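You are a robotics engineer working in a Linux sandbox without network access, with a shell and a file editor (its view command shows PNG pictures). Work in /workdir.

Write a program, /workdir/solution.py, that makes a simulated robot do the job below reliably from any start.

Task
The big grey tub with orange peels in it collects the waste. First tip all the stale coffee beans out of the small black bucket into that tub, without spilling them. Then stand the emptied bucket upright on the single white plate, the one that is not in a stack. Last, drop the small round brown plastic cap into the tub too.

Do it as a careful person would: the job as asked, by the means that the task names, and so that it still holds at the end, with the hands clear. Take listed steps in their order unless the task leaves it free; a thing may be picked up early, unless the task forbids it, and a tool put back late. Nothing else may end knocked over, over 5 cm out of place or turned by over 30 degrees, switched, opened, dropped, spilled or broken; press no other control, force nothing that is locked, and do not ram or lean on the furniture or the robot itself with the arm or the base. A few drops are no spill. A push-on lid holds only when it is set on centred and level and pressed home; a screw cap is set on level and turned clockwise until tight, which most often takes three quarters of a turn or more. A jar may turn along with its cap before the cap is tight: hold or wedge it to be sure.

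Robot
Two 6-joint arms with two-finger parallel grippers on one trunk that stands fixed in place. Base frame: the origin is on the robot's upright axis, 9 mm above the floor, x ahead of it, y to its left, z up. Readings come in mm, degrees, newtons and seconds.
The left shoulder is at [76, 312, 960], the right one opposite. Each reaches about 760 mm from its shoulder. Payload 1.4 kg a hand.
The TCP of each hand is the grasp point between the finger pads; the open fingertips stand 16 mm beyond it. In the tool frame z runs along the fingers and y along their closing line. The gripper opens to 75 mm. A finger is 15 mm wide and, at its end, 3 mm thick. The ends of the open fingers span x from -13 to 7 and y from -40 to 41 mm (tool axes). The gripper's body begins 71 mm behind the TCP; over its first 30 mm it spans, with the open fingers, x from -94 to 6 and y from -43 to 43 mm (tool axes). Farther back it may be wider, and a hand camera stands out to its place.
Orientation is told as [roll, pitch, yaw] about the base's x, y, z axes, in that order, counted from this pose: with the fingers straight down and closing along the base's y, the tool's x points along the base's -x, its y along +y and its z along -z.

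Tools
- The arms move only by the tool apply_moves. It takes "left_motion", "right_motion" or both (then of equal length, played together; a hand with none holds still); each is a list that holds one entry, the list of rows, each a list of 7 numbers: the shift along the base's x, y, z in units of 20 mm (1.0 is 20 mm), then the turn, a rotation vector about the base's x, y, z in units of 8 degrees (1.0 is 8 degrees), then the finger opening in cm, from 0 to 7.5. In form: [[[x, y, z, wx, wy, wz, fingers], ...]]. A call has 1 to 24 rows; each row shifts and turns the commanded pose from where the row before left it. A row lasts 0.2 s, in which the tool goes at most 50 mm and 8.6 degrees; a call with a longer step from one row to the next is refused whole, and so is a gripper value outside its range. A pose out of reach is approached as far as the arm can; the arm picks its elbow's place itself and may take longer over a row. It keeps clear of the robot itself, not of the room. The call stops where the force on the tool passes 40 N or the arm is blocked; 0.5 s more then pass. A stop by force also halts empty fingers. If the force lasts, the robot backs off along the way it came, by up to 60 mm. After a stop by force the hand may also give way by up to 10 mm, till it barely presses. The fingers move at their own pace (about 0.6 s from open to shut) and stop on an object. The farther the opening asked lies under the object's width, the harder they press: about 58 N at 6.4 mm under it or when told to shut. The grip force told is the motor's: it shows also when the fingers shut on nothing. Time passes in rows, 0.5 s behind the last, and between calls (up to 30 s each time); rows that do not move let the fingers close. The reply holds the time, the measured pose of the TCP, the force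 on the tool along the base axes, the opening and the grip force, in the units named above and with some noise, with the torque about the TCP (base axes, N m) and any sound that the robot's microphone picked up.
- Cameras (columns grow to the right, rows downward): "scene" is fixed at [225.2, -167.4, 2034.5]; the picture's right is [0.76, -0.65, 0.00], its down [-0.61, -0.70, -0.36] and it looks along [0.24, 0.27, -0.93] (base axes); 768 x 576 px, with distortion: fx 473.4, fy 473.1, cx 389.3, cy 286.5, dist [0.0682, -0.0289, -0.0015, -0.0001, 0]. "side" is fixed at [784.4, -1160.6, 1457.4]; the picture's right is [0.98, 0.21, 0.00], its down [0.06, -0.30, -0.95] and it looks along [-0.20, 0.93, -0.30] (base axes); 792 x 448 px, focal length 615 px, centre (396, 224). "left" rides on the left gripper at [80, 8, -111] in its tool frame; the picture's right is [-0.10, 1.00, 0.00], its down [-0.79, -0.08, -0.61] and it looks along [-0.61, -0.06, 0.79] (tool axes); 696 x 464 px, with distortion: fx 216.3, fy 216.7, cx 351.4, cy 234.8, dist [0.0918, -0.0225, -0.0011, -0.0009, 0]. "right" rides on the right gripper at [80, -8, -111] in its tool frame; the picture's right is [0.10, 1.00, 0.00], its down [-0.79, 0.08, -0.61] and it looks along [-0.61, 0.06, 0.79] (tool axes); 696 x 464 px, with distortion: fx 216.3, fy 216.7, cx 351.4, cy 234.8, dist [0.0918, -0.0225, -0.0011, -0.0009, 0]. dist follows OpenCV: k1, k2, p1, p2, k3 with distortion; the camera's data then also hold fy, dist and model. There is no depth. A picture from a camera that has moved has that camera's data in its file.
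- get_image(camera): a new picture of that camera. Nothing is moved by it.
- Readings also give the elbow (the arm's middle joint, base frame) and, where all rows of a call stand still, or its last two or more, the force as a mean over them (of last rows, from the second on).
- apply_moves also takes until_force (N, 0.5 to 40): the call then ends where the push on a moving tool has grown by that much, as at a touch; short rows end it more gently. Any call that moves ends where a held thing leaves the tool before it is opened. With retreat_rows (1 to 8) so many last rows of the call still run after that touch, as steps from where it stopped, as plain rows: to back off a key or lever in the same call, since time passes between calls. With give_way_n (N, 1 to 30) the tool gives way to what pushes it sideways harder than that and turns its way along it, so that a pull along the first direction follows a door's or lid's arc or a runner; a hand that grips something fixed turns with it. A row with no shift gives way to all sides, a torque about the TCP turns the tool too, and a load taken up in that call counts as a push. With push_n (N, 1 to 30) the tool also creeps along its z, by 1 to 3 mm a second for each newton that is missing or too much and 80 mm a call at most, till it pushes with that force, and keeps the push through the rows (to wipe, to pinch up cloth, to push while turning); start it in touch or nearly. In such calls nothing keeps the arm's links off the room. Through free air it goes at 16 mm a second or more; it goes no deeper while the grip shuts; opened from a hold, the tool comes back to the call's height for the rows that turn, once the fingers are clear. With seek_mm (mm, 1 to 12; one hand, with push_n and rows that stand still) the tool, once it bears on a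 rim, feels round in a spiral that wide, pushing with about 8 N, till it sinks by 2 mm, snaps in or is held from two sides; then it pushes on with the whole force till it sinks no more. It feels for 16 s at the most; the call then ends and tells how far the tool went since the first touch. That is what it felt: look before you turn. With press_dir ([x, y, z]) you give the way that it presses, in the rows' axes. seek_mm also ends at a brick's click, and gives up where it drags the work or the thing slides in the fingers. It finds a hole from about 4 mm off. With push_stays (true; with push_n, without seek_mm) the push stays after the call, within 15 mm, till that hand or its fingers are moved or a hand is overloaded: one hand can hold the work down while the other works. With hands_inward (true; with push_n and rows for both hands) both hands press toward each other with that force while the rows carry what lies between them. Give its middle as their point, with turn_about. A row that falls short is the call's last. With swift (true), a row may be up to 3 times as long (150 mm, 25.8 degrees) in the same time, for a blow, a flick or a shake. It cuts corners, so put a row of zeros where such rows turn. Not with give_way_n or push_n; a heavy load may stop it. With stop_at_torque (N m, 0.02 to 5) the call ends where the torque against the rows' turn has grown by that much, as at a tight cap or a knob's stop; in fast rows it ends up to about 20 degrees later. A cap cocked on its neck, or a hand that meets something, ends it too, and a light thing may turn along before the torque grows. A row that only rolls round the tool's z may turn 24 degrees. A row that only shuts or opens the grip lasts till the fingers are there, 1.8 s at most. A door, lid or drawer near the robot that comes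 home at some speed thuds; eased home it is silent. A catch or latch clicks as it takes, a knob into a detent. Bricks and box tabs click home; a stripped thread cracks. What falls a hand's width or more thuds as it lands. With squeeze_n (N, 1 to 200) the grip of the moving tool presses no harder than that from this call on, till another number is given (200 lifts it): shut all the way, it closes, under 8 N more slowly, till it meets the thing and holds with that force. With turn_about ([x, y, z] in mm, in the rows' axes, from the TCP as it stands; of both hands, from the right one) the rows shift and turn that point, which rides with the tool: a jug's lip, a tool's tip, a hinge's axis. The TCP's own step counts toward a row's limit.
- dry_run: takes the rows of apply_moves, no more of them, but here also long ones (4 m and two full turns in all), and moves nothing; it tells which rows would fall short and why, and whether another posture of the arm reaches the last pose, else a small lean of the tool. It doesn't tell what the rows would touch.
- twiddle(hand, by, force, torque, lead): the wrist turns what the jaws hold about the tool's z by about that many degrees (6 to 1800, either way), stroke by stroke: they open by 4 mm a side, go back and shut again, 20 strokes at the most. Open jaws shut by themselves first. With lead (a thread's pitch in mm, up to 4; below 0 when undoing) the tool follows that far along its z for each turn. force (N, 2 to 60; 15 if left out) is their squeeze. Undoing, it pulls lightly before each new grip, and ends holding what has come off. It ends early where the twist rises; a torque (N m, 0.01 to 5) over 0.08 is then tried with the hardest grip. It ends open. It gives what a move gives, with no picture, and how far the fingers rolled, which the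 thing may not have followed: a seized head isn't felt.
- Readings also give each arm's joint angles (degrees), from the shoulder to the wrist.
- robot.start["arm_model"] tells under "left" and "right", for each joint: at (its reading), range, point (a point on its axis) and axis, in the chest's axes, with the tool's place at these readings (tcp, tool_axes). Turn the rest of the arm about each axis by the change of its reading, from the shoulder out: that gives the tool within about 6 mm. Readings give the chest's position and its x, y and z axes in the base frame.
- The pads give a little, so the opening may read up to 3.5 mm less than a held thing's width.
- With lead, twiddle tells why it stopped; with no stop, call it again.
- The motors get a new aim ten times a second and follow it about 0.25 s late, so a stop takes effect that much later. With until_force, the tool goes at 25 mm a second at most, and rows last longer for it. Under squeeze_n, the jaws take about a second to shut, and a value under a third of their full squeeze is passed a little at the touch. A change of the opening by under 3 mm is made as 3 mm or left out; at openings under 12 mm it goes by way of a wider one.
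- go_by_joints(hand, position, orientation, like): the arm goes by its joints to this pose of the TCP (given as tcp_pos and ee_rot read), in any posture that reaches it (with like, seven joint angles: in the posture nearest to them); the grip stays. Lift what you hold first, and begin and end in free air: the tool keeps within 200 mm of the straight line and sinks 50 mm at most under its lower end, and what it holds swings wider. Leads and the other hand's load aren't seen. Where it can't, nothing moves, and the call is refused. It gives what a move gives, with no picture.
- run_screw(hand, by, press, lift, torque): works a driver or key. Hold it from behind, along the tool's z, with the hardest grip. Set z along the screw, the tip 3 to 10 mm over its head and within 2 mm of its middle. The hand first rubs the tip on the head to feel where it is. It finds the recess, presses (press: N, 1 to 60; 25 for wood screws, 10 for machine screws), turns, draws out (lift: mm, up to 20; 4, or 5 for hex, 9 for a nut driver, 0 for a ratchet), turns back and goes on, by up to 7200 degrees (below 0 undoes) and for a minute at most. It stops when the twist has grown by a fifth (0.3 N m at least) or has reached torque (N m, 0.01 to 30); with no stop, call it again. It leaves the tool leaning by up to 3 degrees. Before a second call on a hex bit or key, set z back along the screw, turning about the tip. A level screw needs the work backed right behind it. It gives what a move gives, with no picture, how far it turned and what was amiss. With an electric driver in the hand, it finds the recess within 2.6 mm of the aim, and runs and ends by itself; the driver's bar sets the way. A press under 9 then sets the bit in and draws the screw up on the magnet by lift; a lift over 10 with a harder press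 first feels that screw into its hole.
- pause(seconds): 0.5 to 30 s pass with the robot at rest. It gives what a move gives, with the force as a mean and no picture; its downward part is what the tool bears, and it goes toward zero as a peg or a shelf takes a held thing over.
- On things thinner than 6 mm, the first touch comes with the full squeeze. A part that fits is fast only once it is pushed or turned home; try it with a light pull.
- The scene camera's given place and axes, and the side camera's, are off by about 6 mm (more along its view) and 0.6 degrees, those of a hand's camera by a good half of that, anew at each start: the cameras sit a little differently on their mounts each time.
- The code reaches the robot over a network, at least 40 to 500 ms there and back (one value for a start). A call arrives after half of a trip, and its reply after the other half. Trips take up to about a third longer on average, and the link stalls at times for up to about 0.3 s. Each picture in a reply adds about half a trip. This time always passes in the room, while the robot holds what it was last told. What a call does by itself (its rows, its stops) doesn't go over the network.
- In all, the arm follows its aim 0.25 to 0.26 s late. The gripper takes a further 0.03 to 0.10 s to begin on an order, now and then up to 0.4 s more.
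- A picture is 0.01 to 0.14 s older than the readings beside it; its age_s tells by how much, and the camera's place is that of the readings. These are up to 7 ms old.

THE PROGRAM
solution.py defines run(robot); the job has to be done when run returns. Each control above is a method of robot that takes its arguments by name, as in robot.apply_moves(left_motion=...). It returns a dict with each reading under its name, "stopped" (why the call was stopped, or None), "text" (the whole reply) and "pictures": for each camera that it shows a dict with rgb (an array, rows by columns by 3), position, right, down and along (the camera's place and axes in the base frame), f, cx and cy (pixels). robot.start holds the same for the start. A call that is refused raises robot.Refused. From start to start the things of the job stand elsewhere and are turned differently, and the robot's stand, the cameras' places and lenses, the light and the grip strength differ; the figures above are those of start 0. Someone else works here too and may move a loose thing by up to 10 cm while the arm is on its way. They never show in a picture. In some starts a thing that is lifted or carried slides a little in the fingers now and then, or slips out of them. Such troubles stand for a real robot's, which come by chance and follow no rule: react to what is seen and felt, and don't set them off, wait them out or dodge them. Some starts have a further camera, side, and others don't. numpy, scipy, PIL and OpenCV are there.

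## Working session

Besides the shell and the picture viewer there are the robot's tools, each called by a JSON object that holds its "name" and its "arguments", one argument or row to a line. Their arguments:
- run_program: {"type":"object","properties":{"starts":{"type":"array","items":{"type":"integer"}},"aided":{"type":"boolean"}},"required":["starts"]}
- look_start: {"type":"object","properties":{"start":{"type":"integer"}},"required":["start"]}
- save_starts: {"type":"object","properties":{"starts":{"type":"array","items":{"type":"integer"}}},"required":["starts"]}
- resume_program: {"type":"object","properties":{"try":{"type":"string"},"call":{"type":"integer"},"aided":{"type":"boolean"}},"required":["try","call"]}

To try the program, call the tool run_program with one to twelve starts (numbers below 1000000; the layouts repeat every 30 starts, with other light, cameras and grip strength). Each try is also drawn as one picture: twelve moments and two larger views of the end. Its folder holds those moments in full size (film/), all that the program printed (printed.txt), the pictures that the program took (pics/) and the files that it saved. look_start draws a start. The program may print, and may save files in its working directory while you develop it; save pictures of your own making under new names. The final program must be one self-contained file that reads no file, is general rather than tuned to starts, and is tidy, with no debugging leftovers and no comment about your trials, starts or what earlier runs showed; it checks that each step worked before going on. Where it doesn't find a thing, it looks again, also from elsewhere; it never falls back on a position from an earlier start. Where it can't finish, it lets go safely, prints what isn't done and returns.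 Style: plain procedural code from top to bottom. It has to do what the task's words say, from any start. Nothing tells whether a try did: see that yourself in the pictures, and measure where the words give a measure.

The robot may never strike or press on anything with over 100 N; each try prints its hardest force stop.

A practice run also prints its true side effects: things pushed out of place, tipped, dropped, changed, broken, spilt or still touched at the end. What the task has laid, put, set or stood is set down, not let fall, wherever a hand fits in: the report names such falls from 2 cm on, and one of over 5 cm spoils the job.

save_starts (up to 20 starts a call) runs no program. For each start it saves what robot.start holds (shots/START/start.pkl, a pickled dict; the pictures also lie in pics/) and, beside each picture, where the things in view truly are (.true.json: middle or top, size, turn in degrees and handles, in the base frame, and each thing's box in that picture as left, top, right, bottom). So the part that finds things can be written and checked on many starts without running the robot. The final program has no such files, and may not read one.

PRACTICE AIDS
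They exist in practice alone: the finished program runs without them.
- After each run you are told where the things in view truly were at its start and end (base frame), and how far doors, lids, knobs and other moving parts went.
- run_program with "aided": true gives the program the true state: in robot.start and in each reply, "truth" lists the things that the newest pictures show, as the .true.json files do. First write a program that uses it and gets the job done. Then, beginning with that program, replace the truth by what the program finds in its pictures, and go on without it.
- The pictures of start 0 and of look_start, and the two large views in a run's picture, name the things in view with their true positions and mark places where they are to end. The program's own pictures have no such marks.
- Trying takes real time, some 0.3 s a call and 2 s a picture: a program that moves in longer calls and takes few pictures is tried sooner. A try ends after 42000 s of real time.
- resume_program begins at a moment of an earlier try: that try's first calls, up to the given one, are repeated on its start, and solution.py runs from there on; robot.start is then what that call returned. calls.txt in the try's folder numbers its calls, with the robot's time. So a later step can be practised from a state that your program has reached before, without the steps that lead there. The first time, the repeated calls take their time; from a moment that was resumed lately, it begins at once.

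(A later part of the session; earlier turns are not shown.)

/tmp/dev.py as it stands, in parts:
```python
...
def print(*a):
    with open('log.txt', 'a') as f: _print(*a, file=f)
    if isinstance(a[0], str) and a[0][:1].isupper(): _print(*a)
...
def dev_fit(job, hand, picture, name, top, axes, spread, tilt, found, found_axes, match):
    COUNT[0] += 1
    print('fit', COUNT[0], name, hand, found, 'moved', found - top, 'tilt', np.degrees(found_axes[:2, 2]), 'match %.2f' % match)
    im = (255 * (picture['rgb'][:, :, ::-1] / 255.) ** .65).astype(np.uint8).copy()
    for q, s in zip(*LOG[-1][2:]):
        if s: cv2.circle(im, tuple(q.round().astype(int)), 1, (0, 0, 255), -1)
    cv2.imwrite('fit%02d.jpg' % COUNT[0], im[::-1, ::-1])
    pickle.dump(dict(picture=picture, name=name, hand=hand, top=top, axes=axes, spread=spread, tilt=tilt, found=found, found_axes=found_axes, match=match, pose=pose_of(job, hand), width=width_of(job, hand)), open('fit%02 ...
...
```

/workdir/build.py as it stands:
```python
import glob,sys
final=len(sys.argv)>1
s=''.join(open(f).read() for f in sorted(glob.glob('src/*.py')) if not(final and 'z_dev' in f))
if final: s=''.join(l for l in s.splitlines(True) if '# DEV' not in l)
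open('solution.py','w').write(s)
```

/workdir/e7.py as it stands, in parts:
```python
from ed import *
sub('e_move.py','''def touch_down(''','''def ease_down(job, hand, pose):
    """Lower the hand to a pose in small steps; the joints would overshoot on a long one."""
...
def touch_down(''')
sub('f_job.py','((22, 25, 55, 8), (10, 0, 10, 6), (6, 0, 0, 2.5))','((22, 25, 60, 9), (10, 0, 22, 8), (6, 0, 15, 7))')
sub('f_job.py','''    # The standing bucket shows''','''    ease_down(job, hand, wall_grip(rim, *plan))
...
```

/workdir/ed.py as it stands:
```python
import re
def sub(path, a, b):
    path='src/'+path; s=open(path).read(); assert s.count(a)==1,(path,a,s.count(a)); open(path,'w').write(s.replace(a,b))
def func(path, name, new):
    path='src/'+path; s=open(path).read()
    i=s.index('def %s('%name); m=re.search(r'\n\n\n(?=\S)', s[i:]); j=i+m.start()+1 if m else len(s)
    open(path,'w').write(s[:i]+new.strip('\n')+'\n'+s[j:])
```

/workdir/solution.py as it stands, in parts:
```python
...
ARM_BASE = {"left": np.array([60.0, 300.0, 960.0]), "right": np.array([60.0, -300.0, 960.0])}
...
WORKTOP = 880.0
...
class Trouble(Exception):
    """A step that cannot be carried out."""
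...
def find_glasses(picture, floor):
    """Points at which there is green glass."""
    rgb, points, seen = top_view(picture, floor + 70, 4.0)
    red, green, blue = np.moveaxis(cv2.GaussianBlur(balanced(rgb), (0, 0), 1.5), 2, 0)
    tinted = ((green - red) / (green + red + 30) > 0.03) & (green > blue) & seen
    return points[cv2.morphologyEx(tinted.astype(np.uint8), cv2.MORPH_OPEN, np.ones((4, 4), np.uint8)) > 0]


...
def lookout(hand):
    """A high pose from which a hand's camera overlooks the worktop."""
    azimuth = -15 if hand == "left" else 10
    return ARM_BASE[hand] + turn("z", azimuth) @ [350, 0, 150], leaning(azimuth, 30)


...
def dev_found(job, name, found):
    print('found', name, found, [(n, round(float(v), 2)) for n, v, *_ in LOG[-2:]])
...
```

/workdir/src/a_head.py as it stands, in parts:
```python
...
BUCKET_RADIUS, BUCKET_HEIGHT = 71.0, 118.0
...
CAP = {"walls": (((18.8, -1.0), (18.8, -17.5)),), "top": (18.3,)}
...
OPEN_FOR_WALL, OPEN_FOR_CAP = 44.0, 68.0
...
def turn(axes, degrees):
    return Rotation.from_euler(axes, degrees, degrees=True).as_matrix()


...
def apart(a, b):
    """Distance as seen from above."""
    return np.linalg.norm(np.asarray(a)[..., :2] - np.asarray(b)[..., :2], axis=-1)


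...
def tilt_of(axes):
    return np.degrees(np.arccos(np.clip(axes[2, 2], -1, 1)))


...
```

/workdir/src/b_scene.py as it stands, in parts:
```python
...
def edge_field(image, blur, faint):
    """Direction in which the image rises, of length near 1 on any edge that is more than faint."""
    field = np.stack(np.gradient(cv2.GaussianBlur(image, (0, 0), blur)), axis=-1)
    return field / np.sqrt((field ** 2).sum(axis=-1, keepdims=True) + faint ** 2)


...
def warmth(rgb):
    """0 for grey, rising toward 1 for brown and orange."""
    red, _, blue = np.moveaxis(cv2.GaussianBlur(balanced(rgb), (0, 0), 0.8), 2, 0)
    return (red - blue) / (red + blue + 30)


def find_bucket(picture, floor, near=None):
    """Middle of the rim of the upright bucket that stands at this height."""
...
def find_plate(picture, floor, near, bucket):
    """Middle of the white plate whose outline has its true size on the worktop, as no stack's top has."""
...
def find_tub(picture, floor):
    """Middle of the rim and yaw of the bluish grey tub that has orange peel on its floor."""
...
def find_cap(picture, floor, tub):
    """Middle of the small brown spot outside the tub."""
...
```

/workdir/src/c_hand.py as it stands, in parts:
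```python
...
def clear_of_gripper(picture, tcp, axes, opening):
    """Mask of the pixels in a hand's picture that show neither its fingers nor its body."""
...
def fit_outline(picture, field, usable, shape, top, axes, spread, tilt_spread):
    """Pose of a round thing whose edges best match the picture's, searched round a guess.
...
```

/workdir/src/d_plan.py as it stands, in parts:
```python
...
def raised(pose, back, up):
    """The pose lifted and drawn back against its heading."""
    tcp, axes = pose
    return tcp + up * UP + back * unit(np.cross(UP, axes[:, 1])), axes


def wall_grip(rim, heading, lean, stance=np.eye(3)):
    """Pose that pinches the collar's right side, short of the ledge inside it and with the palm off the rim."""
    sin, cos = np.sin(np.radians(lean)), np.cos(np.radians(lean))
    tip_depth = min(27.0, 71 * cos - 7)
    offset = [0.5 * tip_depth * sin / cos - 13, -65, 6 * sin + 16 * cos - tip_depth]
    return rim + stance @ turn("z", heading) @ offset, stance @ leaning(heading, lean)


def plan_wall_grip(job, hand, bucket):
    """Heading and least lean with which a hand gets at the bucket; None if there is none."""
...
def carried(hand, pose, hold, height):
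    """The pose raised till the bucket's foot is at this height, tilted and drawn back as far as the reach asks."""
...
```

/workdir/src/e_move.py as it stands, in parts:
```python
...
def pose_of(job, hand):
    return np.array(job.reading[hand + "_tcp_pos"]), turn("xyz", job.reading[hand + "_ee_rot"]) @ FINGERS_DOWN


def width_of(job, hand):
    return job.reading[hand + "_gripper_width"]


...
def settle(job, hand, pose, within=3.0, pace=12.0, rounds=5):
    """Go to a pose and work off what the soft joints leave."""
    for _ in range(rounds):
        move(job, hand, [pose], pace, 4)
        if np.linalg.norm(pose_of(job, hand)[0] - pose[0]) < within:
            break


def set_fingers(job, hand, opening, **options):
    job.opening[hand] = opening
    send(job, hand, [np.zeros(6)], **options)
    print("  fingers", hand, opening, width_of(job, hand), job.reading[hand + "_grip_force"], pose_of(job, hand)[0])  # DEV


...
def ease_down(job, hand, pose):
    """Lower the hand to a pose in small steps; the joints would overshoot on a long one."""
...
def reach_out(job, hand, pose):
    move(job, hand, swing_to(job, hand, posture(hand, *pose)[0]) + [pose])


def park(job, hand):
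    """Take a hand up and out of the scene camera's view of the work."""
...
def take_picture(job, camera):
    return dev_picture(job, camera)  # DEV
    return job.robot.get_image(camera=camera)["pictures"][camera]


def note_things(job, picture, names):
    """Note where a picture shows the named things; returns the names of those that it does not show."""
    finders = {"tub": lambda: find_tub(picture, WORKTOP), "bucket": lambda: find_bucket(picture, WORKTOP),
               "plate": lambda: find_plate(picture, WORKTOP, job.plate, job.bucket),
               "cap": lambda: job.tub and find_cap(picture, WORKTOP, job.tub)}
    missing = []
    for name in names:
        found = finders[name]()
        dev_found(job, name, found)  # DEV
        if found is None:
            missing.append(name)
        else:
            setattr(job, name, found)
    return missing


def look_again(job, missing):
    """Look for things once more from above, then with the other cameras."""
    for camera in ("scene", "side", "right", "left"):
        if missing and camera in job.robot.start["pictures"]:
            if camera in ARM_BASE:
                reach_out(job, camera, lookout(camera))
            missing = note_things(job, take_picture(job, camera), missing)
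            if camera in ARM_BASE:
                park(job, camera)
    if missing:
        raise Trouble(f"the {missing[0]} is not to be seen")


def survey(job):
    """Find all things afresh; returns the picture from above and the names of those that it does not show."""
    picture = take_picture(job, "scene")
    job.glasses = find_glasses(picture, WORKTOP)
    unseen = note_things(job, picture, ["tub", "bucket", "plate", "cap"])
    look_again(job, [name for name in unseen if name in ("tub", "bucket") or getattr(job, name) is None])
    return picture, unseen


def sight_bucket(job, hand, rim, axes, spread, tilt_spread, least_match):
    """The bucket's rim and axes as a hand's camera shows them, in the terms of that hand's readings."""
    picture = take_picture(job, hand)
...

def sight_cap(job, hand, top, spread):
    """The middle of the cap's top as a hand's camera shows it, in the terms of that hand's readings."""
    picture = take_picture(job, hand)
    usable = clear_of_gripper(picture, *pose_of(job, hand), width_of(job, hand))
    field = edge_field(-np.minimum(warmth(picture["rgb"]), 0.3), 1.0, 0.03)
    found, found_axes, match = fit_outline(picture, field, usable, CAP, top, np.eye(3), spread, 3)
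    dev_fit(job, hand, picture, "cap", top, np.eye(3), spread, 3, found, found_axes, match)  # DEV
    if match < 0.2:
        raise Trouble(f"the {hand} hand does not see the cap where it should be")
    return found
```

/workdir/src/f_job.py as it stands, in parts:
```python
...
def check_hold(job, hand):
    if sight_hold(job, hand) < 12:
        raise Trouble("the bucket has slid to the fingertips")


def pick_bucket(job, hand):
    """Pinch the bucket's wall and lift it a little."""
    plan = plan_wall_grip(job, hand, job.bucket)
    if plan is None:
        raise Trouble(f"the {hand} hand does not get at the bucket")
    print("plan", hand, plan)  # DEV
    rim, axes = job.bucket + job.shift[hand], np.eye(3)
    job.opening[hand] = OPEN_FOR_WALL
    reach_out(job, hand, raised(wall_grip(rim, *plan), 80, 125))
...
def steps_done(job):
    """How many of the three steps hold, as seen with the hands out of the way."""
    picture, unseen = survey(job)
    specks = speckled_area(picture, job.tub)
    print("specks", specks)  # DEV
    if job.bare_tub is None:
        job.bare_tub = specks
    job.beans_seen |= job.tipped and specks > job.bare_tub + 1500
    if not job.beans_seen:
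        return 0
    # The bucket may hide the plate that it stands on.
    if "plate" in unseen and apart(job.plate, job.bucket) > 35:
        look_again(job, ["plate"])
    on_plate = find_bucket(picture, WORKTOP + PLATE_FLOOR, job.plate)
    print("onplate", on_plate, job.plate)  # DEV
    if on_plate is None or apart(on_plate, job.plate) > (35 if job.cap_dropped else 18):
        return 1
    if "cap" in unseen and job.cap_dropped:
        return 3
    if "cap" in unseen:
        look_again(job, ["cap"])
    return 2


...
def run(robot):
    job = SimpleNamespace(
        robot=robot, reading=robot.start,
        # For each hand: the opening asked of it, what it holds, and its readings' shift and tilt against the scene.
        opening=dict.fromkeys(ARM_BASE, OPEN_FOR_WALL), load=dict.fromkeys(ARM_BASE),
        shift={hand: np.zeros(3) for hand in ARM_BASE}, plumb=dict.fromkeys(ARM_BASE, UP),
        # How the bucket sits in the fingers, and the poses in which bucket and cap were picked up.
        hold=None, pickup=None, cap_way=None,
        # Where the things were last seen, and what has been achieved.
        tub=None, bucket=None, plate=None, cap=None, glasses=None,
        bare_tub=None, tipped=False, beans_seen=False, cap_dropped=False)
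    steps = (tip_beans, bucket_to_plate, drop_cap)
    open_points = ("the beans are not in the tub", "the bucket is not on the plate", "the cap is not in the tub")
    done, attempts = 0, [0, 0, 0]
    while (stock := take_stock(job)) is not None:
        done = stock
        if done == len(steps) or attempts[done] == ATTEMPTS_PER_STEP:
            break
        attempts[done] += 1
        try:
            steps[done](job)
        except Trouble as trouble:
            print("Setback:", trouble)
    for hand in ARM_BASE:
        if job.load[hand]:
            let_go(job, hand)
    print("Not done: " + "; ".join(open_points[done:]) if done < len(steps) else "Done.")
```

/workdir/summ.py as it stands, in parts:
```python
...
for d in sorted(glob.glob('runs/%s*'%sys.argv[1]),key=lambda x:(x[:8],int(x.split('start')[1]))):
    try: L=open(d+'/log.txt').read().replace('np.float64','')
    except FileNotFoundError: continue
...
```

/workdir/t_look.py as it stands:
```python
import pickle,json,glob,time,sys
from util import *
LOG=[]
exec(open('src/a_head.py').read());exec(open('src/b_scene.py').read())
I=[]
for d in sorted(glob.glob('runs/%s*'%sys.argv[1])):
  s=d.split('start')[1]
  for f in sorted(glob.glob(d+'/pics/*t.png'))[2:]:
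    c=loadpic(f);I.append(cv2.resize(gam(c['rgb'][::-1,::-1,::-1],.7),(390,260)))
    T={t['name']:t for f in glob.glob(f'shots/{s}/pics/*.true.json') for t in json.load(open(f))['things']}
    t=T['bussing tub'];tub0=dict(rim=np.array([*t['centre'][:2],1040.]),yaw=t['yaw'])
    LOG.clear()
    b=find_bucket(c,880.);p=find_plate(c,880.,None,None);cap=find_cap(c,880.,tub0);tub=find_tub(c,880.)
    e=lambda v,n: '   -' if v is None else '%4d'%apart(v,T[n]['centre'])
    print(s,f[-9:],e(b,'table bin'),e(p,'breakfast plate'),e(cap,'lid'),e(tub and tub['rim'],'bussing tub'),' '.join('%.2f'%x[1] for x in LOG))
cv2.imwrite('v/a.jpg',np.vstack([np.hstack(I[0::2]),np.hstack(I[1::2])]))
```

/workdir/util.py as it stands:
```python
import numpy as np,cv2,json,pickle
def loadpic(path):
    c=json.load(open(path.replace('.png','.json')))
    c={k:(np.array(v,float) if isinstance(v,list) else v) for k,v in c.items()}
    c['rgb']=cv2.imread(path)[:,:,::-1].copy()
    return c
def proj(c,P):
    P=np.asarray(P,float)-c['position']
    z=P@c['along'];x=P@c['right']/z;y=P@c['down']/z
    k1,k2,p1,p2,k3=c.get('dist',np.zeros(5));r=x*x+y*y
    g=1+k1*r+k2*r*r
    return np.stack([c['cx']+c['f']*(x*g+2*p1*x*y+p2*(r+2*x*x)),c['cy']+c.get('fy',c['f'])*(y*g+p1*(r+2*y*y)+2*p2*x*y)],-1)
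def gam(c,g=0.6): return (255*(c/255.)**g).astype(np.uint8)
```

{"name": "run_program", "arguments": {
  "starts": [202,209,223,238,220],
  "aided": true
}}

```text
start 202: the program crashed; ended at 27 s after 9 calls; force stops 0; side effects: none; picture: runs/022_start202/film.png
truly, at the start (base frame, mm): table bin middle [565.0, -1.0, 947.0], turned 173.0 degrees; bussing tub middle [655.0, 266.0, 968.0], turned 173.0 degrees; breakfast plate middle [457.0, -199.0, 900.0], turned 64.0 degrees; lid middle [443.0, -1.0, 897.0], turned 83.0 degrees; clean bench third drawer middle [545.0, -98.0, 755.0], slid to 0.0 (shut 0.0, open 350.0); juice glass middle [674.0, -288.0, 932.0], turned 83.0 degrees; water-spotted glass middle [664.0, -377.0, 932.0], turned 83.0 degrees; squeezed orange peel middle [562.0, 287.0, 907.0], turned -107.0 degrees
truly, at the end (base frame, mm): table bin middle [565.0, -1.0, 947.0], turned 173.0 degrees; bussing tub middle [655.0, 266.0, 968.0], turned 173.0 degrees; breakfast plate middle [457.0, -199.0, 900.0], turned 64.0 degrees; lid middle [443.0, -1.0, 897.0], turned 83.0 degrees; glass polisher switch middle [610.0, -619.0, 947.0], turned to -11.0 degrees (shut -11.0, open 11.0)
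truly, parts that move: clean bench third drawer slides from 0 (shut) to 350 (open) mm: 0 at the start, 0 to 0 on the way, 0 at the end; glass polisher switch turns from -11 (shut) to 11 (open) degrees: -11 at the start, -11 to -11 on the way, -11 at the end

start 209: the program crashed; ended at 30 s after 10 calls; force stops 0; side effects: none; picture: runs/022_start209/film.png
truly, at the start (base frame, mm): table bin middle [694.0, 87.0, 948.0], turned 86.0 degrees; bussing tub middle [752.0, 393.0, 969.0], turned 177.0 degrees; breakfast plate middle [599.0, -235.0, 901.0], turned 42.0 degrees; lid middle [506.0, 96.0, 898.0], turned 83.0 degrees; clean bench fourth drawer middle [608.0, -464.0, 757.0], slid to 0.0 (shut 0.0, open 350.0); squeezed orange peel middle [657.0, 408.0, 908.0], turned -103.0 degrees; glass polisher switch middle [737.0, -439.0, 949.0], turned to -11.0 degrees (shut -11.0, open 11.0); water-spotted glass middle [790.0, -198.0, 934.0], turned 83.0 degrees; clean bench third drawer middle [672.0, 82.0, 757.0], slid to 0.0 (shut 0.0, open 350.0); juice glass middle [801.0, -108.0, 934.0], turned 83.0 degrees; squeezed orange peel middle [750.0, 373.0, 908.0], turned -143.0 degrees
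truly, at the end (base frame, mm): table bin middle [694.0, 87.0, 948.0], turned 86.0 degrees; bussing tub middle [752.0, 393.0, 969.0], turned 177.0 degrees; breakfast plate middle [599.0, -235.0, 901.0], turned 42.0 degrees; lid middle [506.0, 96.0, 898.0], turned 83.0 degrees
truly, parts that move: clean bench fourth drawer slides from 0 (shut) to 350 (open) mm: 0 at the start, 0 to 0 on the way, 0 at the end; glass polisher switch turns from -11 (shut) to 11 (open) degrees: -11 at the start, -11 to -11 on the way, -11 at the end; clean bench third drawer slides from 0 (shut) to 350 (open) mm: 0 at the start, 0 to 0 on the way, 0 at the end

start 223: the program crashed; ended at 28 s after 9 calls; force stops 0; side effects: none; picture: runs/022_start223/film.png
truly, at the start (base frame, mm): table bin middle [586.0, 31.0, 947.0], turned 98.0 degrees; bussing tub middle [644.0, 324.0, 968.0], turned -178.0 degrees; breakfast plate middle [551.0, -226.0, 900.0], turned -16.0 degrees; lid middle [473.0, 28.0, 897.0], turned 92.0 degrees; squeezed orange peel middle [549.0, 331.0, 907.0], turned -98.0 degrees; clean bench third drawer middle [588.0, -25.0, 756.0], slid to 0.0 (shut 0.0, open 350.0); clean bench fourth drawer middle [605.0, -575.0, 756.0], slid to 0.0 (shut 0.0, open 350.0); clean bench second drawer middle [571.0, 525.0, 756.0], slid to 0.0 (shut 0.0, open 350.0); water-spotted glass middle [746.0, -284.0, 933.0], turned 92.0 degrees; squeezed orange peel middle [645.0, 304.0, 907.0], turned -138.0 degrees; juice glass middle [743.0, -194.0, 933.0], turned 92.0 degrees
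truly, at the end (base frame, mm): table bin middle [586.0, 31.0, 947.0], turned 98.0 degrees; bussing tub middle [644.0, 324.0, 968.0], turned -178.0 degrees; breakfast plate middle [551.0, -226.0, 900.0], turned -16.0 degrees; lid middle [473.0, 28.0, 897.0], turned 92.0 degrees; squeezed orange peel middle [549.0, 331.0, 907.0], turned -98.0 degrees
truly, parts that move: clean bench third drawer slides from 0 (shut) to 350 (open) mm: 0 at the start, 0 to 0 on the way, 0 at the end; clean bench fourth drawer slides from 0 (shut) to 350 (open) mm: 0 at the start, 0 to 0 on the way, 0 at the end; clean bench second drawer slides from 0 (shut) to 350 (open) mm: 0 at the start, 0 to 0 on the way, 0 at the end

start 238: the program crashed; ended at 28 s after 10 calls; force stops 0; side effects: none; picture: runs/022_start238/film.png
truly, at the start (base frame, mm): table bin middle [684.0, -48.0, 948.0], turned -77.0 degrees; bussing tub middle [726.0, 333.0, 969.0], turned -10.0 degrees; breakfast plate middle [536.0, -315.0, 900.0], turned 77.0 degrees; lid middle [527.0, 25.0, 898.0], turned 83.0 degrees; squeezed orange peel middle [630.0, 339.0, 907.0], turned -10.0 degrees; clean bench fourth drawer middle [570.0, -575.0, 756.0], slid to 0.0 (shut 0.0, open 350.0); squeezed orange peel middle [729.0, 352.0, 907.0], turned 30.0 degrees; clean bench third drawer middle [634.0, -29.0, 756.0], slid to 0.0 (shut 0.0, open 350.0); water-spotted glass middle [752.0, -309.0, 933.0], turned 83.0 degrees
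truly, at the end (base frame, mm): table bin middle [684.0, -48.0, 948.0], turned -77.0 degrees; bussing tub middle [726.0, 333.0, 969.0], turned -10.0 degrees; breakfast plate middle [536.0, -315.0, 900.0], turned 77.0 degrees; lid middle [527.0, 25.0, 898.0], turned 83.0 degrees
truly, parts that move: clean bench fourth drawer slides from 0 (shut) to 350 (open) mm: 0 at the start, 0 to 0 on the way, 0 at the end; clean bench third drawer slides from 0 (shut) to 350 (open) mm: 0 at the start, 0 to 0 on the way, 0 at the end

start 220: the program crashed; ended at 28 s after 9 calls; force stops 0; side effects: none; picture: runs/022_start220/film.png
truly, at the start (base frame, mm): table bin middle [589.0, -2.0, 938.0], turned 91.0 degrees; bussing tub middle [524.0, 274.0, 959.0], turned -177.0 degrees; breakfast plate middle [458.0, -309.0, 890.0], turned 19.0 degrees; lid middle [439.0, -6.0, 888.0], turned 91.0 degrees; squeezed orange peel middle [429.0, 280.0, 897.0], turned -97.0 degrees; clean bench third drawer middle [553.0, -59.0, 746.0], slid to 0.0 (shut 0.0, open 350.0); squeezed orange peel middle [525.0, 254.0, 897.0], turned -137.0 degrees; water-spotted glass middle [709.0, -319.0, 923.0], turned 91.0 degrees; juice glass middle [707.0, -229.0, 923.0], turned 91.0 degrees; clean bench second drawer middle [540.0, 491.0, 746.0], slid to 0.0 (shut 0.0, open 350.0); clean bench fourth drawer middle [566.0, -609.0, 746.0], slid to 0.0 (shut 0.0, open 350.0); squeezed orange peel middle [619.0, 289.0, 897.0], turned -177.0 degrees
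truly, at the end (base frame, mm): table bin middle [589.0, -2.0, 938.0], turned 91.0 degrees; bussing tub middle [524.0, 274.0, 959.0], turned -177.0 degrees; breakfast plate middle [458.0, -309.0, 890.0], turned 19.0 degrees; lid middle [439.0, -6.0, 888.0], turned 91.0 degrees; squeezed orange peel middle [429.0, 280.0, 897.0], turned -97.0 degrees
truly, parts that move: clean bench third drawer slides from 0 (shut) to 350 (open) mm: 0 at the start, 0 to 0 on the way, 0 at the end; clean bench second drawer slides from 0 (shut) to 350 (open) mm: 0 at the start, 0 to 0 on the way, 0 at the end; clean bench fourth drawer slides from 0 (shut) to 350 (open) mm: 0 at the start, 0 to 0 on the way, 0 at the end
```

```bash
cd /workdir && python3 build.py && python3 t_look.py 022
```

```text
202 _left.png    5   20   11    9 0.42 0.95 0.27 0.40
202 right.png    5   19   11    - 0.48 0.63 0.24
209 _left.png   96   73   28   33 0.56 0.56 0.23 0.28
209 right.png    -  549   21    - 0.38 0.51 0.17
220 _left.png   10    5    -    - 0.55 0.67 0.02 0.25
220 right.png   14    2    6    - 0.47 0.63 0.27
223 _left.png  319   91   78  152 0.45 0.47 0.17 0.27
223 right.png    -   19   77    - 0.37 0.43 0.19
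238 _left.png   24  120   73   12 0.42 0.43 0.17 0.36
238 right.png    -    5   21    - 0.38 0.86 0.17
```

View /workdir/v/a.jpg

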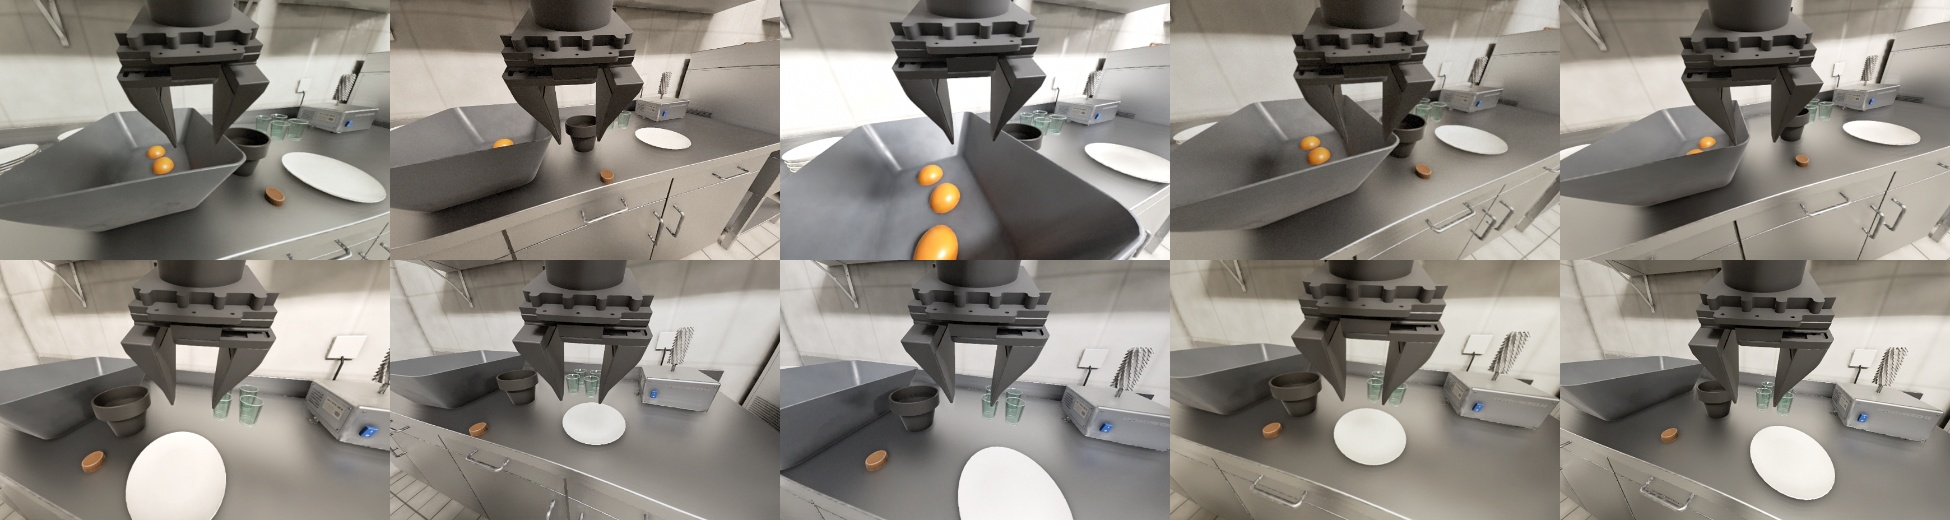

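```bash
cd /workdir && cat > t_look2.py <<'EOF'
import pickle,json,glob,time,sys
from util import *
LOG=[]
exec(open('src/a_head.py').read());exec(open('src/b_scene.py').read())
def aimed(picture, seen, known):
    if seen is None: return picture
    fix = Rotation.align_vectors([known - picture["position"]], [seen - picture["position"]])[0]
    return {**picture, **{axis: fix.apply(picture[axis]) for axis in ("right", "down", "along")}}
for d in sorted(glob.glob('runs/%s*'%sys.argv[1])):
  s=d.split('start')[1]
  for f in sorted(glob.glob(d+'/pics/*t.png'))[2:]+[d+'/pics/000_side.png']:
    c=loadpic(f)
    T={t['name']:t for f in glob.glob(f'shots/{s}/pics/*.true.json') for t in json.load(open(f))['things']}
    t=T['bussing tub'];tub0=dict(rim=np.array([*t['centre'][:2],1040.]),yaw=t['yaw'])
    P=lambda n,h:np.array([*T[n]['centre'][:2],880.+h])
    c1=aimed(c,find_cap(c,880.,tub0),P('lid',12.6)); c2=aimed(c,find_plate(c,880.,P('breakfast plate',22),None),P('breakfast plate',22))
    LOG.clear()
    b=find_bucket(c1,880.);p=find_plate(c1,880.,None,None);cap=find_cap(c2,880.,tub0);tub=find_tub(c1,880.)
    e=lambda v,n: '   -' if v is None else '%4d'%apart(v,T[n]['centre'])
    print(s,f[-9:],e(b,'table bin'),e(p,'breakfast plate'),e(cap,'lid'),e(tub and tub['rim'],'bussing tub'),' '.join('%.2f'%x[1] for x in LOG))
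EOF
python3 t_look2.py 022
```

```text
202 _left.png   18    4    1   15 0.54 0.94 0.25 0.41
202 right.png   26   27   29    - 0.44 0.59 0.25
202 _side.png   35   19   25    - 0.72 0.67 0.13
209 _left.png   10    9    5    5 0.51 0.94 0.29 0.33
209 right.png    -   23   22    - 0.38 0.49 0.18
209 _side.png  482    7   14    - 0.43 0.73 0.27
220 _left.png   10    5    -    - 0.55 0.67 0.02 0.25
220 right.png    6    3    4    - 0.63 0.62 0.26
220 _side.png    -    8   10    - 0.37 0.80 0.17
223 _left.png    9   38   28   26 0.44 0.57 0.18 0.40
223 right.png    -    6   61    - 0.39 0.63 0.18
223 _side.png   31   18   30    - 0.54 0.66 0.14
238 _left.png    -   13   13   21 0.38 0.97 0.19 0.31
238 right.png   31   26   22    - 0.57 0.60 0.19
238 _side.png   23  534   15    - 0.60 0.73 0.16
```

```bash
cd /workdir && python3 - <<'EOF'
from ed import *
func('e_move.py','note_things','''
def find(job, picture, name):
    if name == "tub":
        return find_tub(picture, WORKTOP)
    if name == "bucket":
        return find_bucket(picture, WORKTOP)
    if name == "plate":
        return find_plate(picture, WORKTOP, job.plate, job.bucket)
    return job.tub and find_cap(picture, WORKTOP, job.tub)


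def note_things(job, picture, names):
    """Note where a picture shows the named things; returns the names of those that it does not show."""
    missing = []
    for name in names:
        found = find(job, picture, name)
        dev_found(job, name, found)  # DEV
        if found is None:
            missing.append(name)
        else:
            setattr(job, name, found)
    return missing
''')
func('e_move.py','look_again','''
def overview(job, hand, landmarks):
    """A hand's picture of the worktop, with the camera's axes turned so that a landmark shows in its known place."""
    reach_out(job, hand, lookout(hand))
    picture = take_picture(job, hand)
    park(job, hand)
    for name in landmarks:
        seen = find(job, picture, name)
        if seen is not None:
            fix = Rotation.align_vectors([getattr(job, name) - picture["position"]], [seen - picture["position"]])[0]
            return {**picture, **{axis: fix.apply(picture[axis]) for axis in ("right", "down", "along")}}
    return picture


def look_again(job, missing):
    """Look for things once more from above, then with each hand's camera."""
    landmarks = [name for name in ("cap", "plate") if name not in job.unseen]
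    missing = note_things(job, take_picture(job, "scene"), missing)
    for hand in ARM_BASE:
        if missing:
            missing = note_things(job, overview(job, hand, landmarks), missing)
    if missing:
        raise Trouble(f"the {missing[0]} is not to be seen")
''')
func('e_move.py','survey','''
def survey(job):
    """Find all things afresh and note which are hidden from above; returns the picture from there."""
    picture = take_picture(job, "scene")
    job.glasses = find_glasses(picture, WORKTOP)
    job.unseen = note_things(job, picture, ["tub", "bucket", "plate", "cap"])
    needed = [name for name in job.unseen if name in ("tub", "bucket") or getattr(job, name) is None]
    if needed:
        look_again(job, needed)
    return picture
''')
sub('f_job.py','picture, unseen = survey(job)','picture = survey(job)')
s=open('src/f_job.py').read().replace(' in unseen',' in job.unseen');open('src/f_job.py','w').write(s)
sub('f_job.py','cap=None, glasses=None,','cap=None, glasses=None, unseen=[],')
EOF
python3 build.py; cat >> solution.py <<'EOF'
_find=find
HID={'bucket':2,'cap':0}
def find(job,picture,name):
    scene=picture['position'][2]>1500
    if scene and (name=='bucket' and job.pickup is None or name=='cap' and job.beans_seen): return None
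    return _find(job,picture,name)
_run=run
def run(robot):
    _run(robot); raise SystemExit(1)
EOF
```

```text
(no output)
```

{"name": "run_program", "arguments": {
  "starts": [209,223,238],
  "aided": true
}}

```text
start 209: the program crashed; ended at 325 s after 180 calls; force stops 0; side effects: none; picture: runs/023_start209/film.png
truly, at the start (base frame, mm): table bin middle [694.0, 87.0, 948.0], turned 86.0 degrees; bussing tub middle [752.0, 393.0, 969.0], turned 177.0 degrees; breakfast plate middle [599.0, -235.0, 901.0], turned 42.0 degrees; lid middle [506.0, 96.0, 898.0], turned 83.0 degrees; clean bench fourth drawer middle [608.0, -464.0, 757.0], slid to 0.0 (shut 0.0, open 350.0); squeezed orange peel middle [657.0, 408.0, 908.0], turned -103.0 degrees; glass polisher switch middle [737.0, -439.0, 949.0], turned to -11.0 degrees (shut -11.0, open 11.0); water-spotted glass middle [790.0, -198.0, 934.0], turned 83.0 degrees; clean bench third drawer middle [672.0, 82.0, 757.0], slid to 0.0 (shut 0.0, open 350.0); juice glass middle [801.0, -108.0, 934.0], turned 83.0 degrees; squeezed orange peel middle [750.0, 373.0, 908.0], turned -143.0 degrees
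truly, at the end (base frame, mm): table bin middle [596.0, -236.0, 957.0], turned 34.0 degrees; bussing tub middle [752.0, 393.0, 969.0], turned 177.0 degrees; breakfast plate middle [599.0, -235.0, 901.0], turned 42.0 degrees; lid middle [808.0, 430.0, 912.0], turned 155.0 degrees
truly, parts that move: clean bench fourth drawer slides from 0 (shut) to 350 (open) mm: 0 at the start, 0 to 0 on the way, 0 at the end; glass polisher switch turns from -11 (shut) to 11 (open) degrees: -11 at the start, -11 to -11 on the way, -11 at the end; clean bench third drawer slides from 0 (shut) to 350 (open) mm: 0 at the start, 0 to 0 on the way, 0 at the end; dishwasher switch turns from -11 (shut) to 11 (open) degrees: -11 at the start, -11 to -11 on the way, -11 at the end; polisher brush turns from 0 (shut) to 360 (open) degrees: 0 at the start, 0 to 0 on the way, 0 at the end; clean bench second drawer slides from 0 (shut) to 350 (open) mm: 0 at the start, 0 to 0 on the way, 0 at the end
Setback: stopped in row 4 (left hand): the held thing left the tool; the commanded pose is now the measured one
Done.

start 223: the program crashed; ended at 291 s after 137 calls; force stops 0; side effects: none; picture: runs/023_start223/film.png
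truly, at the start (base frame, mm): table bin middle [586.0, 31.0, 947.0], turned 98.0 degrees; bussing tub middle [644.0, 324.0, 968.0], turned -178.0 degrees; breakfast plate middle [551.0, -226.0, 900.0], turned -16.0 degrees; lid middle [473.0, 28.0, 897.0], turned 92.0 degrees; squeezed orange peel middle [549.0, 331.0, 907.0], turned -98.0 degrees; clean bench third drawer middle [588.0, -25.0, 756.0], slid to 0.0 (shut 0.0, open 350.0); clean bench fourth drawer middle [605.0, -575.0, 756.0], slid to 0.0 (shut 0.0, open 350.0); clean bench second drawer middle [571.0, 525.0, 756.0], slid to 0.0 (shut 0.0, open 350.0); water-spotted glass middle [746.0, -284.0, 933.0], turned 92.0 degrees; squeezed orange peel middle [645.0, 304.0, 907.0], turned -138.0 degrees; juice glass middle [743.0, -194.0, 933.0], turned 92.0 degrees
truly, at the end (base frame, mm): table bin middle [554.0, -213.0, 956.0], turned 57.0 degrees; bussing tub middle [644.0, 324.0, 968.0], turned -178.0 degrees; breakfast plate middle [551.0, -226.0, 900.0], turned -16.0 degrees; lid middle [668.0, 304.0, 928.0], turned 124.0 degrees; squeezed orange peel middle [549.0, 331.0, 907.0], turned -98.0 degrees
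truly, parts that move: clean bench third drawer slides from 0 (shut) to 350 (open) mm: 0 at the start, 0 to 0 on the way, 0 at the end; clean bench fourth drawer slides from 0 (shut) to 350 (open) mm: 0 at the start, 0 to 0 on the way, 0 at the end; clean bench second drawer slides from 0 (shut) to 350 (open) mm: 0 at the start, 0 to 0 on the way, 0 at the end; glass polisher switch turns from -11 (shut) to 11 (open) degrees: -11 at the start, -11 to -11 on the way, -11 at the end; polisher brush turns from 0 (shut) to 360 (open) degrees: 0 at the start, 0 to 0 on the way, 0 at the end
Setback: the right hand does not see the bucket where it should be
Done.

start 238: the program crashed; ended at 278 s after 129 calls; force stops 0; side effects: none; picture: runs/023_start238/film.png
truly, at the start (base frame, mm): table bin middle [684.0, -48.0, 948.0], turned -77.0 degrees; bussing tub middle [726.0, 333.0, 969.0], turned -10.0 degrees; breakfast plate middle [536.0, -315.0, 900.0], turned 77.0 degrees; lid middle [527.0, 25.0, 898.0], turned 83.0 degrees; squeezed orange peel middle [630.0, 339.0, 907.0], turned -10.0 degrees; clean bench fourth drawer middle [570.0, -575.0, 756.0], slid to 0.0 (shut 0.0, open 350.0); squeezed orange peel middle [729.0, 352.0, 907.0], turned 30.0 degrees; clean bench third drawer middle [634.0, -29.0, 756.0], slid to 0.0 (shut 0.0, open 350.0); water-spotted glass middle [752.0, -309.0, 933.0], turned 83.0 degrees
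truly, at the end (base frame, mm): table bin middle [514.0, -91.0, 948.0], turned -80.0 degrees; bussing tub middle [726.0, 333.0, 969.0], turned -10.0 degrees; breakfast plate middle [536.0, -315.0, 900.0], turned 77.0 degrees; lid middle [527.0, 25.0, 898.0], turned 83.0 degrees
truly, parts that move: clean bench fourth drawer slides from 0 (shut) to 350 (open) mm: 0 at the start, 0 to 0 on the way, 0 at the end; clean bench third drawer slides from 0 (shut) to 350 (open) mm: 0 at the start, 0 to 0 on the way, 0 at the end; glass polisher switch turns from -11 (shut) to 11 (open) degrees: -11 at the start, -11 to -11 on the way, -11 at the end
Setback: the bucket is no longer where it was
Setback: the bucket is no longer where it was
Setback: the bucket is no longer where it was
Setback: the bucket is no longer where it was
Setback: the bucket is no longer where it was
Setback: the bucket is no longer where it was
Setback: the bucket is no longer where it was
Not done: the bucket is not on the plate; the cap is not in the tub
```

```bash
cd /workdir && grep -E "^(found bucket \[|fit|Setback|plan)" runs/023_start238/log.txt | cut -c1-130 | sed 's/np.float64//g' | head -34; echo; grep -B8 -A8 Setback runs/023_start223/log.txt | cut -c1-150
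```

```text
found bucket [712. -16. 998.] [('cap', 0.17), ('bucket', 0.56)]
plan left ((-50.857731808533735), 75)
fit 1 bucket left [ 678.   -54.1 1022.3] moved [-34.  -38.1  24.3] tilt [-0.9  3.3] match 0.65
Setback: the bucket is no longer where it was
found bucket [712. -18. 998.] [('cap', 0.17), ('bucket', 0.55)]
plan right ((8.389222718019727), 72)
fit 2 bucket right [708.4 -50.7 998.4] moved [ -3.6 -32.7   0.4] tilt [4.7 4.1] match 0.45
fit 3 bucket right [708.1 -50.7 998.5] moved [ -3.9 -32.7   0.5] tilt [4.8 4.1] match 0.45
fit 4 bucket right [924.1 -48.8 936.8] moved [212.1 -30.8 -61.2] tilt [21.7 -4.9] match 0.28
fit 5 bucket right [700.7 -56.4 996.7] moved [-7.7 -5.8 -1.7] tilt [5.4 6.6] match 0.39
fit 6 bucket right [700.5 -56.5 996.7] moved [-7.9 -5.8 -1.7] tilt [5.5 6.7] match 0.39
fit 7 bucket right [786.  -49.9 994.3] moved [77.6  0.7 -4.1] tilt [7.2 3.7] match 0.37
fit 8 bucket right [ 687.3  -57.8 1000.5] moved [-13.4  -1.3   3.8] tilt [0.  2.5] match 0.45
fit 9 bucket right [ 687.2  -57.8 1000.8] moved [-13.5  -1.4   4. ] tilt [-0.   2.5] match 0.45
fit 10 bucket right [ 687.2  -57.8 1000.8] moved [-13.5  -1.4   4. ] tilt [0.  2.6] match 0.45
fit 11 bucket right [ 690.6  -61.8 1024.2] moved [ 2.8 -3.4  2.4] tilt [0.1 2. ] match 0.59
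found bucket [508. -90. 998.] [('tub', 0.69), ('bucket', 0.61)]
plan left ((-56.04073503109186), 54)
fit 12 bucket left [ 510.  -104.3 1017.4] moved [  2.  -14.3  19.4] tilt [0.9 4.9] match 0.74
fit 13 bucket left [ 508.8  -99.2 1014.2] moved [-1.2  5.1 -3.3] tilt [1.1 4.7] match 0.79
fit 14 bucket left [ 511.   -98.9 1014.3] moved [2.2 0.3 0.1] tilt [1.2 3.9] match 0.70
fit 15 bucket left [ 507.3  -99.  1037.3] moved [-1.8 -0.6  0.7] tilt [1.1 2.8] match 0.56
fit 16 bucket left [ 496.9  -88.6 1200.7] moved [-1.5  0.3 -0.2] tilt [-10.6  20.4] match 0.47
fit 17 bucket left [ 496.9  -88.6 1200.7] moved [-1.5  0.3 -0.1] tilt [-10.6  20.4] match 0.47
fit 18 bucket left [ 496.8  -88.4 1200.8] moved [-1.6  0.5 -0.1] tilt [-11.1  20.7] match 0.46
fit 19 bucket left [ 624.7  328.4 1239.5] moved [-0.1  0.1  0.7] tilt [-33.8  15.5] match 0.59
fit 20 bucket left [ 626.5  327.8 1216.6] moved [-0.2  0.2  0.9] tilt [-31.1  17.8] match 0.58
found bucket [504. -92. 998.] [('tub', 0.69), ('bucket', 0.62)]
plan right ((6.865535160781775), 45)
fit 21 bucket right [507.2 -91.5 997.7] moved [28.  40.2 -2.8] tilt [1.  1.5] match 0.69
Setback: the bucket is no longer where it was
found bucket [504. -92. 998.] [('tub', 0.69), ('bucket', 0.62)]
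plan right ((6.865535160781775), 45)
fit 22 bucket right [508.6 -90.4 997. ] moved [29.3 41.4 -3.5] tilt [1.3 1.6] match 0.68

  mv 137.9 right [ 567.9  -37.9 1080. ] err [ 1.   0.8 -0.8] [-0.2 -0.1 -0.2] F [-10.6, -5.9, -6.8] w 44.0 [ 30  40  39  52 100   8]
  pic right ([568.0, 20.0, 947.0], 0, [888.0, 1006.0]) ([473.0, 28.0, 897.0], 0, [888.0, 906.0])
fit 9 bucket right [ 569.    32.2 1030.5] moved [ 0.3  2.3 -2.4] tilt [-4.2 -4.2] match 0.65
  mv 141.0 right [ 588.6  -28.7 1042.7] err [-2.5  0.3  2.3] [-0.2  0.1 -0.3] F [-6.1, -3.8, -1.6] w 44.0 [ 29  44  41  46 100   8]
  pic right ([602.0, -60.0, 947.0], 0, [888.0, 1006.0]) ([473.0, 28.0, 897.0], 0, [888.0, 906.0])
fit 10 bucket right [ 575.4   14.1 1034.4] moved [  6.4 -18.2   3.8] tilt [-8.7 -0.5] match 0.11
fit 11 bucket right [ 559.6   23.5 1049.4] moved [-9.4 -8.8 18.9] tilt [ 8.9 -3.7] match 0.16
fit 12 bucket right [ 573.3   81.1 1068.3] moved [ 4.3 48.8 37.8] tilt [-2.1 -4.7] match 0.24
Setback: the right hand does not see the bucket where it should be
  mv 145.0 right [ 556.1  -46.3 1094.3] err [  3.4   0.8 -15.7] [-0.5  1.1  0.2] F [-8.9, -5.6, -7.4] w 44.0 [ 29  40  35  58 100   8]
  mv 152.4 right [ 238.  -513.1 1168.2] err [-2.   1.4  8.2] [-0.6 -0.7  0.2] F [2.2, 1.7, 1.8] w 44.0 [-50 -21  88  65  89   0]
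  pic scene ([602.0, -60.0, 947.0], 0, [888.0, 1006.0]) ([473.0, 28.0, 897.0], 0, [888.0, 906.0])
found tub {'rim': array([ 650.,  326., 1040.]), 'yaw': np.float64(1.5)} [('fit', 0.24), ('tub', 0.59)]
found bucket [604. -60. 998.] [('tub', 0.59), ('bucket', 0.71)]
found plate [ 552. -222.  902.] [('bucket', 0.71), ('plate', 0.58)]
found cap None [('bucket', 0.71), ('plate', 0.58)]
specks 9908.0
```

```bash
cd /workdir && python3 - <<'EOF'
from ed import *
func('f_job.py','pick_bucket','''
def approach_bucket(job, hand, heading, lean):
    """Bring the open fingers down astride the bucket's wall by the hand's camera; returns its rim and axes."""
    rim, axes = job.bucket + job.shift[hand], np.eye(3)
    job.opening[hand] = OPEN_FOR_WALL
    reach_out(job, hand, raised(wall_grip(rim, heading, lean), 80, 125))
    for spread, least_match, back, up, within in ((22, 0.42, 25, 60, 9), (10, 0.38, 0, 22, 8), (6, 0.33, 0, 15, 7)):
        expected = rim
        rim, axes = sight_bucket(job, hand, rim, axes, spread, 3.5, least_match)
        if apart(rim, expected) > 12 + 1.3 * spread:
            # Up to the size of the cameras' errors, the difference may be theirs.
            job.shift[hand] = np.clip(rim - job.bucket, -20, 20)
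            raise Trouble("the bucket is no longer where it was")
        # A slight tilt is an error of this hand's readings; a greater one means that the bucket is propped up.
        propped = tilt_of(axes) > 9
        grip = wall_grip(rim, heading, lean, axes if propped else np.eye(3))
        settle(job, hand, raised(grip, back, up), within, 15)
    ease_down(job, hand, grip)
    if not propped:
        job.plumb[hand] = axes[:, 2] @ turn("z", heading)
    return rim, axes


def pick_bucket(job, hand):
    """Pinch the bucket's wall and lift it a little."""
    plan = plan_wall_grip(job, hand, job.bucket)
    if plan is None:
        raise Trouble(f"the {hand} hand does not get at the bucket")
    print("plan", hand, plan)  # DEV
    rim, axes = approach_bucket(job, hand, *plan)
    # Seen by both cameras, the standing bucket shows how this hand's readings are shifted against the scene.
    seen = find_bucket(take_picture(job, "scene"), WORKTOP, job.bucket)
    print("again", seen, job.bucket, LOG[-1], rim - job.bucket)  # DEV
    if seen is not None:
        job.bucket = min(job.bucket, seen, key=lambda place: apart(place, rim))
    job.shift[hand] = rim - job.bucket
    set_fingers(job, hand, 0, squeeze_n=200)
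    if not 1.5 < width_of(job, hand) < 18:
        raise Trouble("the fingers do not shut cleanly on the bucket's wall")
    tcp, tool = job.pickup = pose_of(job, hand)
    job.load[hand], job.hold = "bucket", ((rim - tcp) @ tool, tool.T @ axes)
    settle(job, hand, carried(hand, job.pickup, job.hold, rim[2] - BUCKET_HEIGHT + 25), 10, 8)
    check_hold(job, hand)
''')
func('e_move.py','sight_cap','''
def sight_cap(job, hand, top, spread):
    """The middle of the cap's top as a hand's camera shows it, in the terms of that hand's readings."""
    picture = take_picture(job, hand)
    usable = clear_of_gripper(picture, *pose_of(job, hand), width_of(job, hand))
    field = edge_field(-np.minimum(warmth(picture["rgb"]), 0.3), 1.0, 0.03)
    for widen in (1, 2):
        found, _, match = fit_outline(picture, field, usable, CAP, top, np.eye(3), spread * widen, 3)
        dev_fit(job, hand, picture, "cap", top, np.eye(3), spread, 3, found, _, match)  # DEV
        if match > 0.2 and np.linalg.norm(found - top) < 4 * spread:
            return found
    raise Trouble(f"the {hand} hand does not see the cap where it should be")
''')
EOF
python3 build.py; grep -h "^fit [0-9]* cap" runs/01[1-9]*/log.txt runs/023*/log.txt | sed 's/.*moved//' | sort -t h -k2 | head -8;  grep -h "^fit [0-9]* cap" runs/01[1-9]*/log.txt runs/023*/log.txt | sed 's/.*moved \[//; s/\].*//' | awk '{print sqrt($1*$1+$2*$2+$3*$3), NR%2}' | sort -n | tail -5
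```

```text
 [ 2.2 -1.6  0.6] tilt [ 1.1 -0.2] match 0.26
 [-1.  -1.3  1.5] tilt [-1.6 -0.3] match 0.26
 [ 0.1 -1.2  1.7] tilt [ 0.7 -1.2] match 0.27
 [-1.3 -2.3  0.9] tilt [0.1 1.3] match 0.27
 [1.3 0.7 1.5] tilt [ 0.2 -1.5] match 0.27
 [ 0.8 -1.  -0.4] tilt [-0.2  1.5] match 0.28
 [-0.1 -1.3 -0.1] tilt [-1.4 -0.5] match 0.30
 [-0.5  0.4 -1.4] tilt [0.6 3.2] match 0.30
16.8125 1
17.5895 1
18.0247 1
20.4541 1
27.2575 1
```

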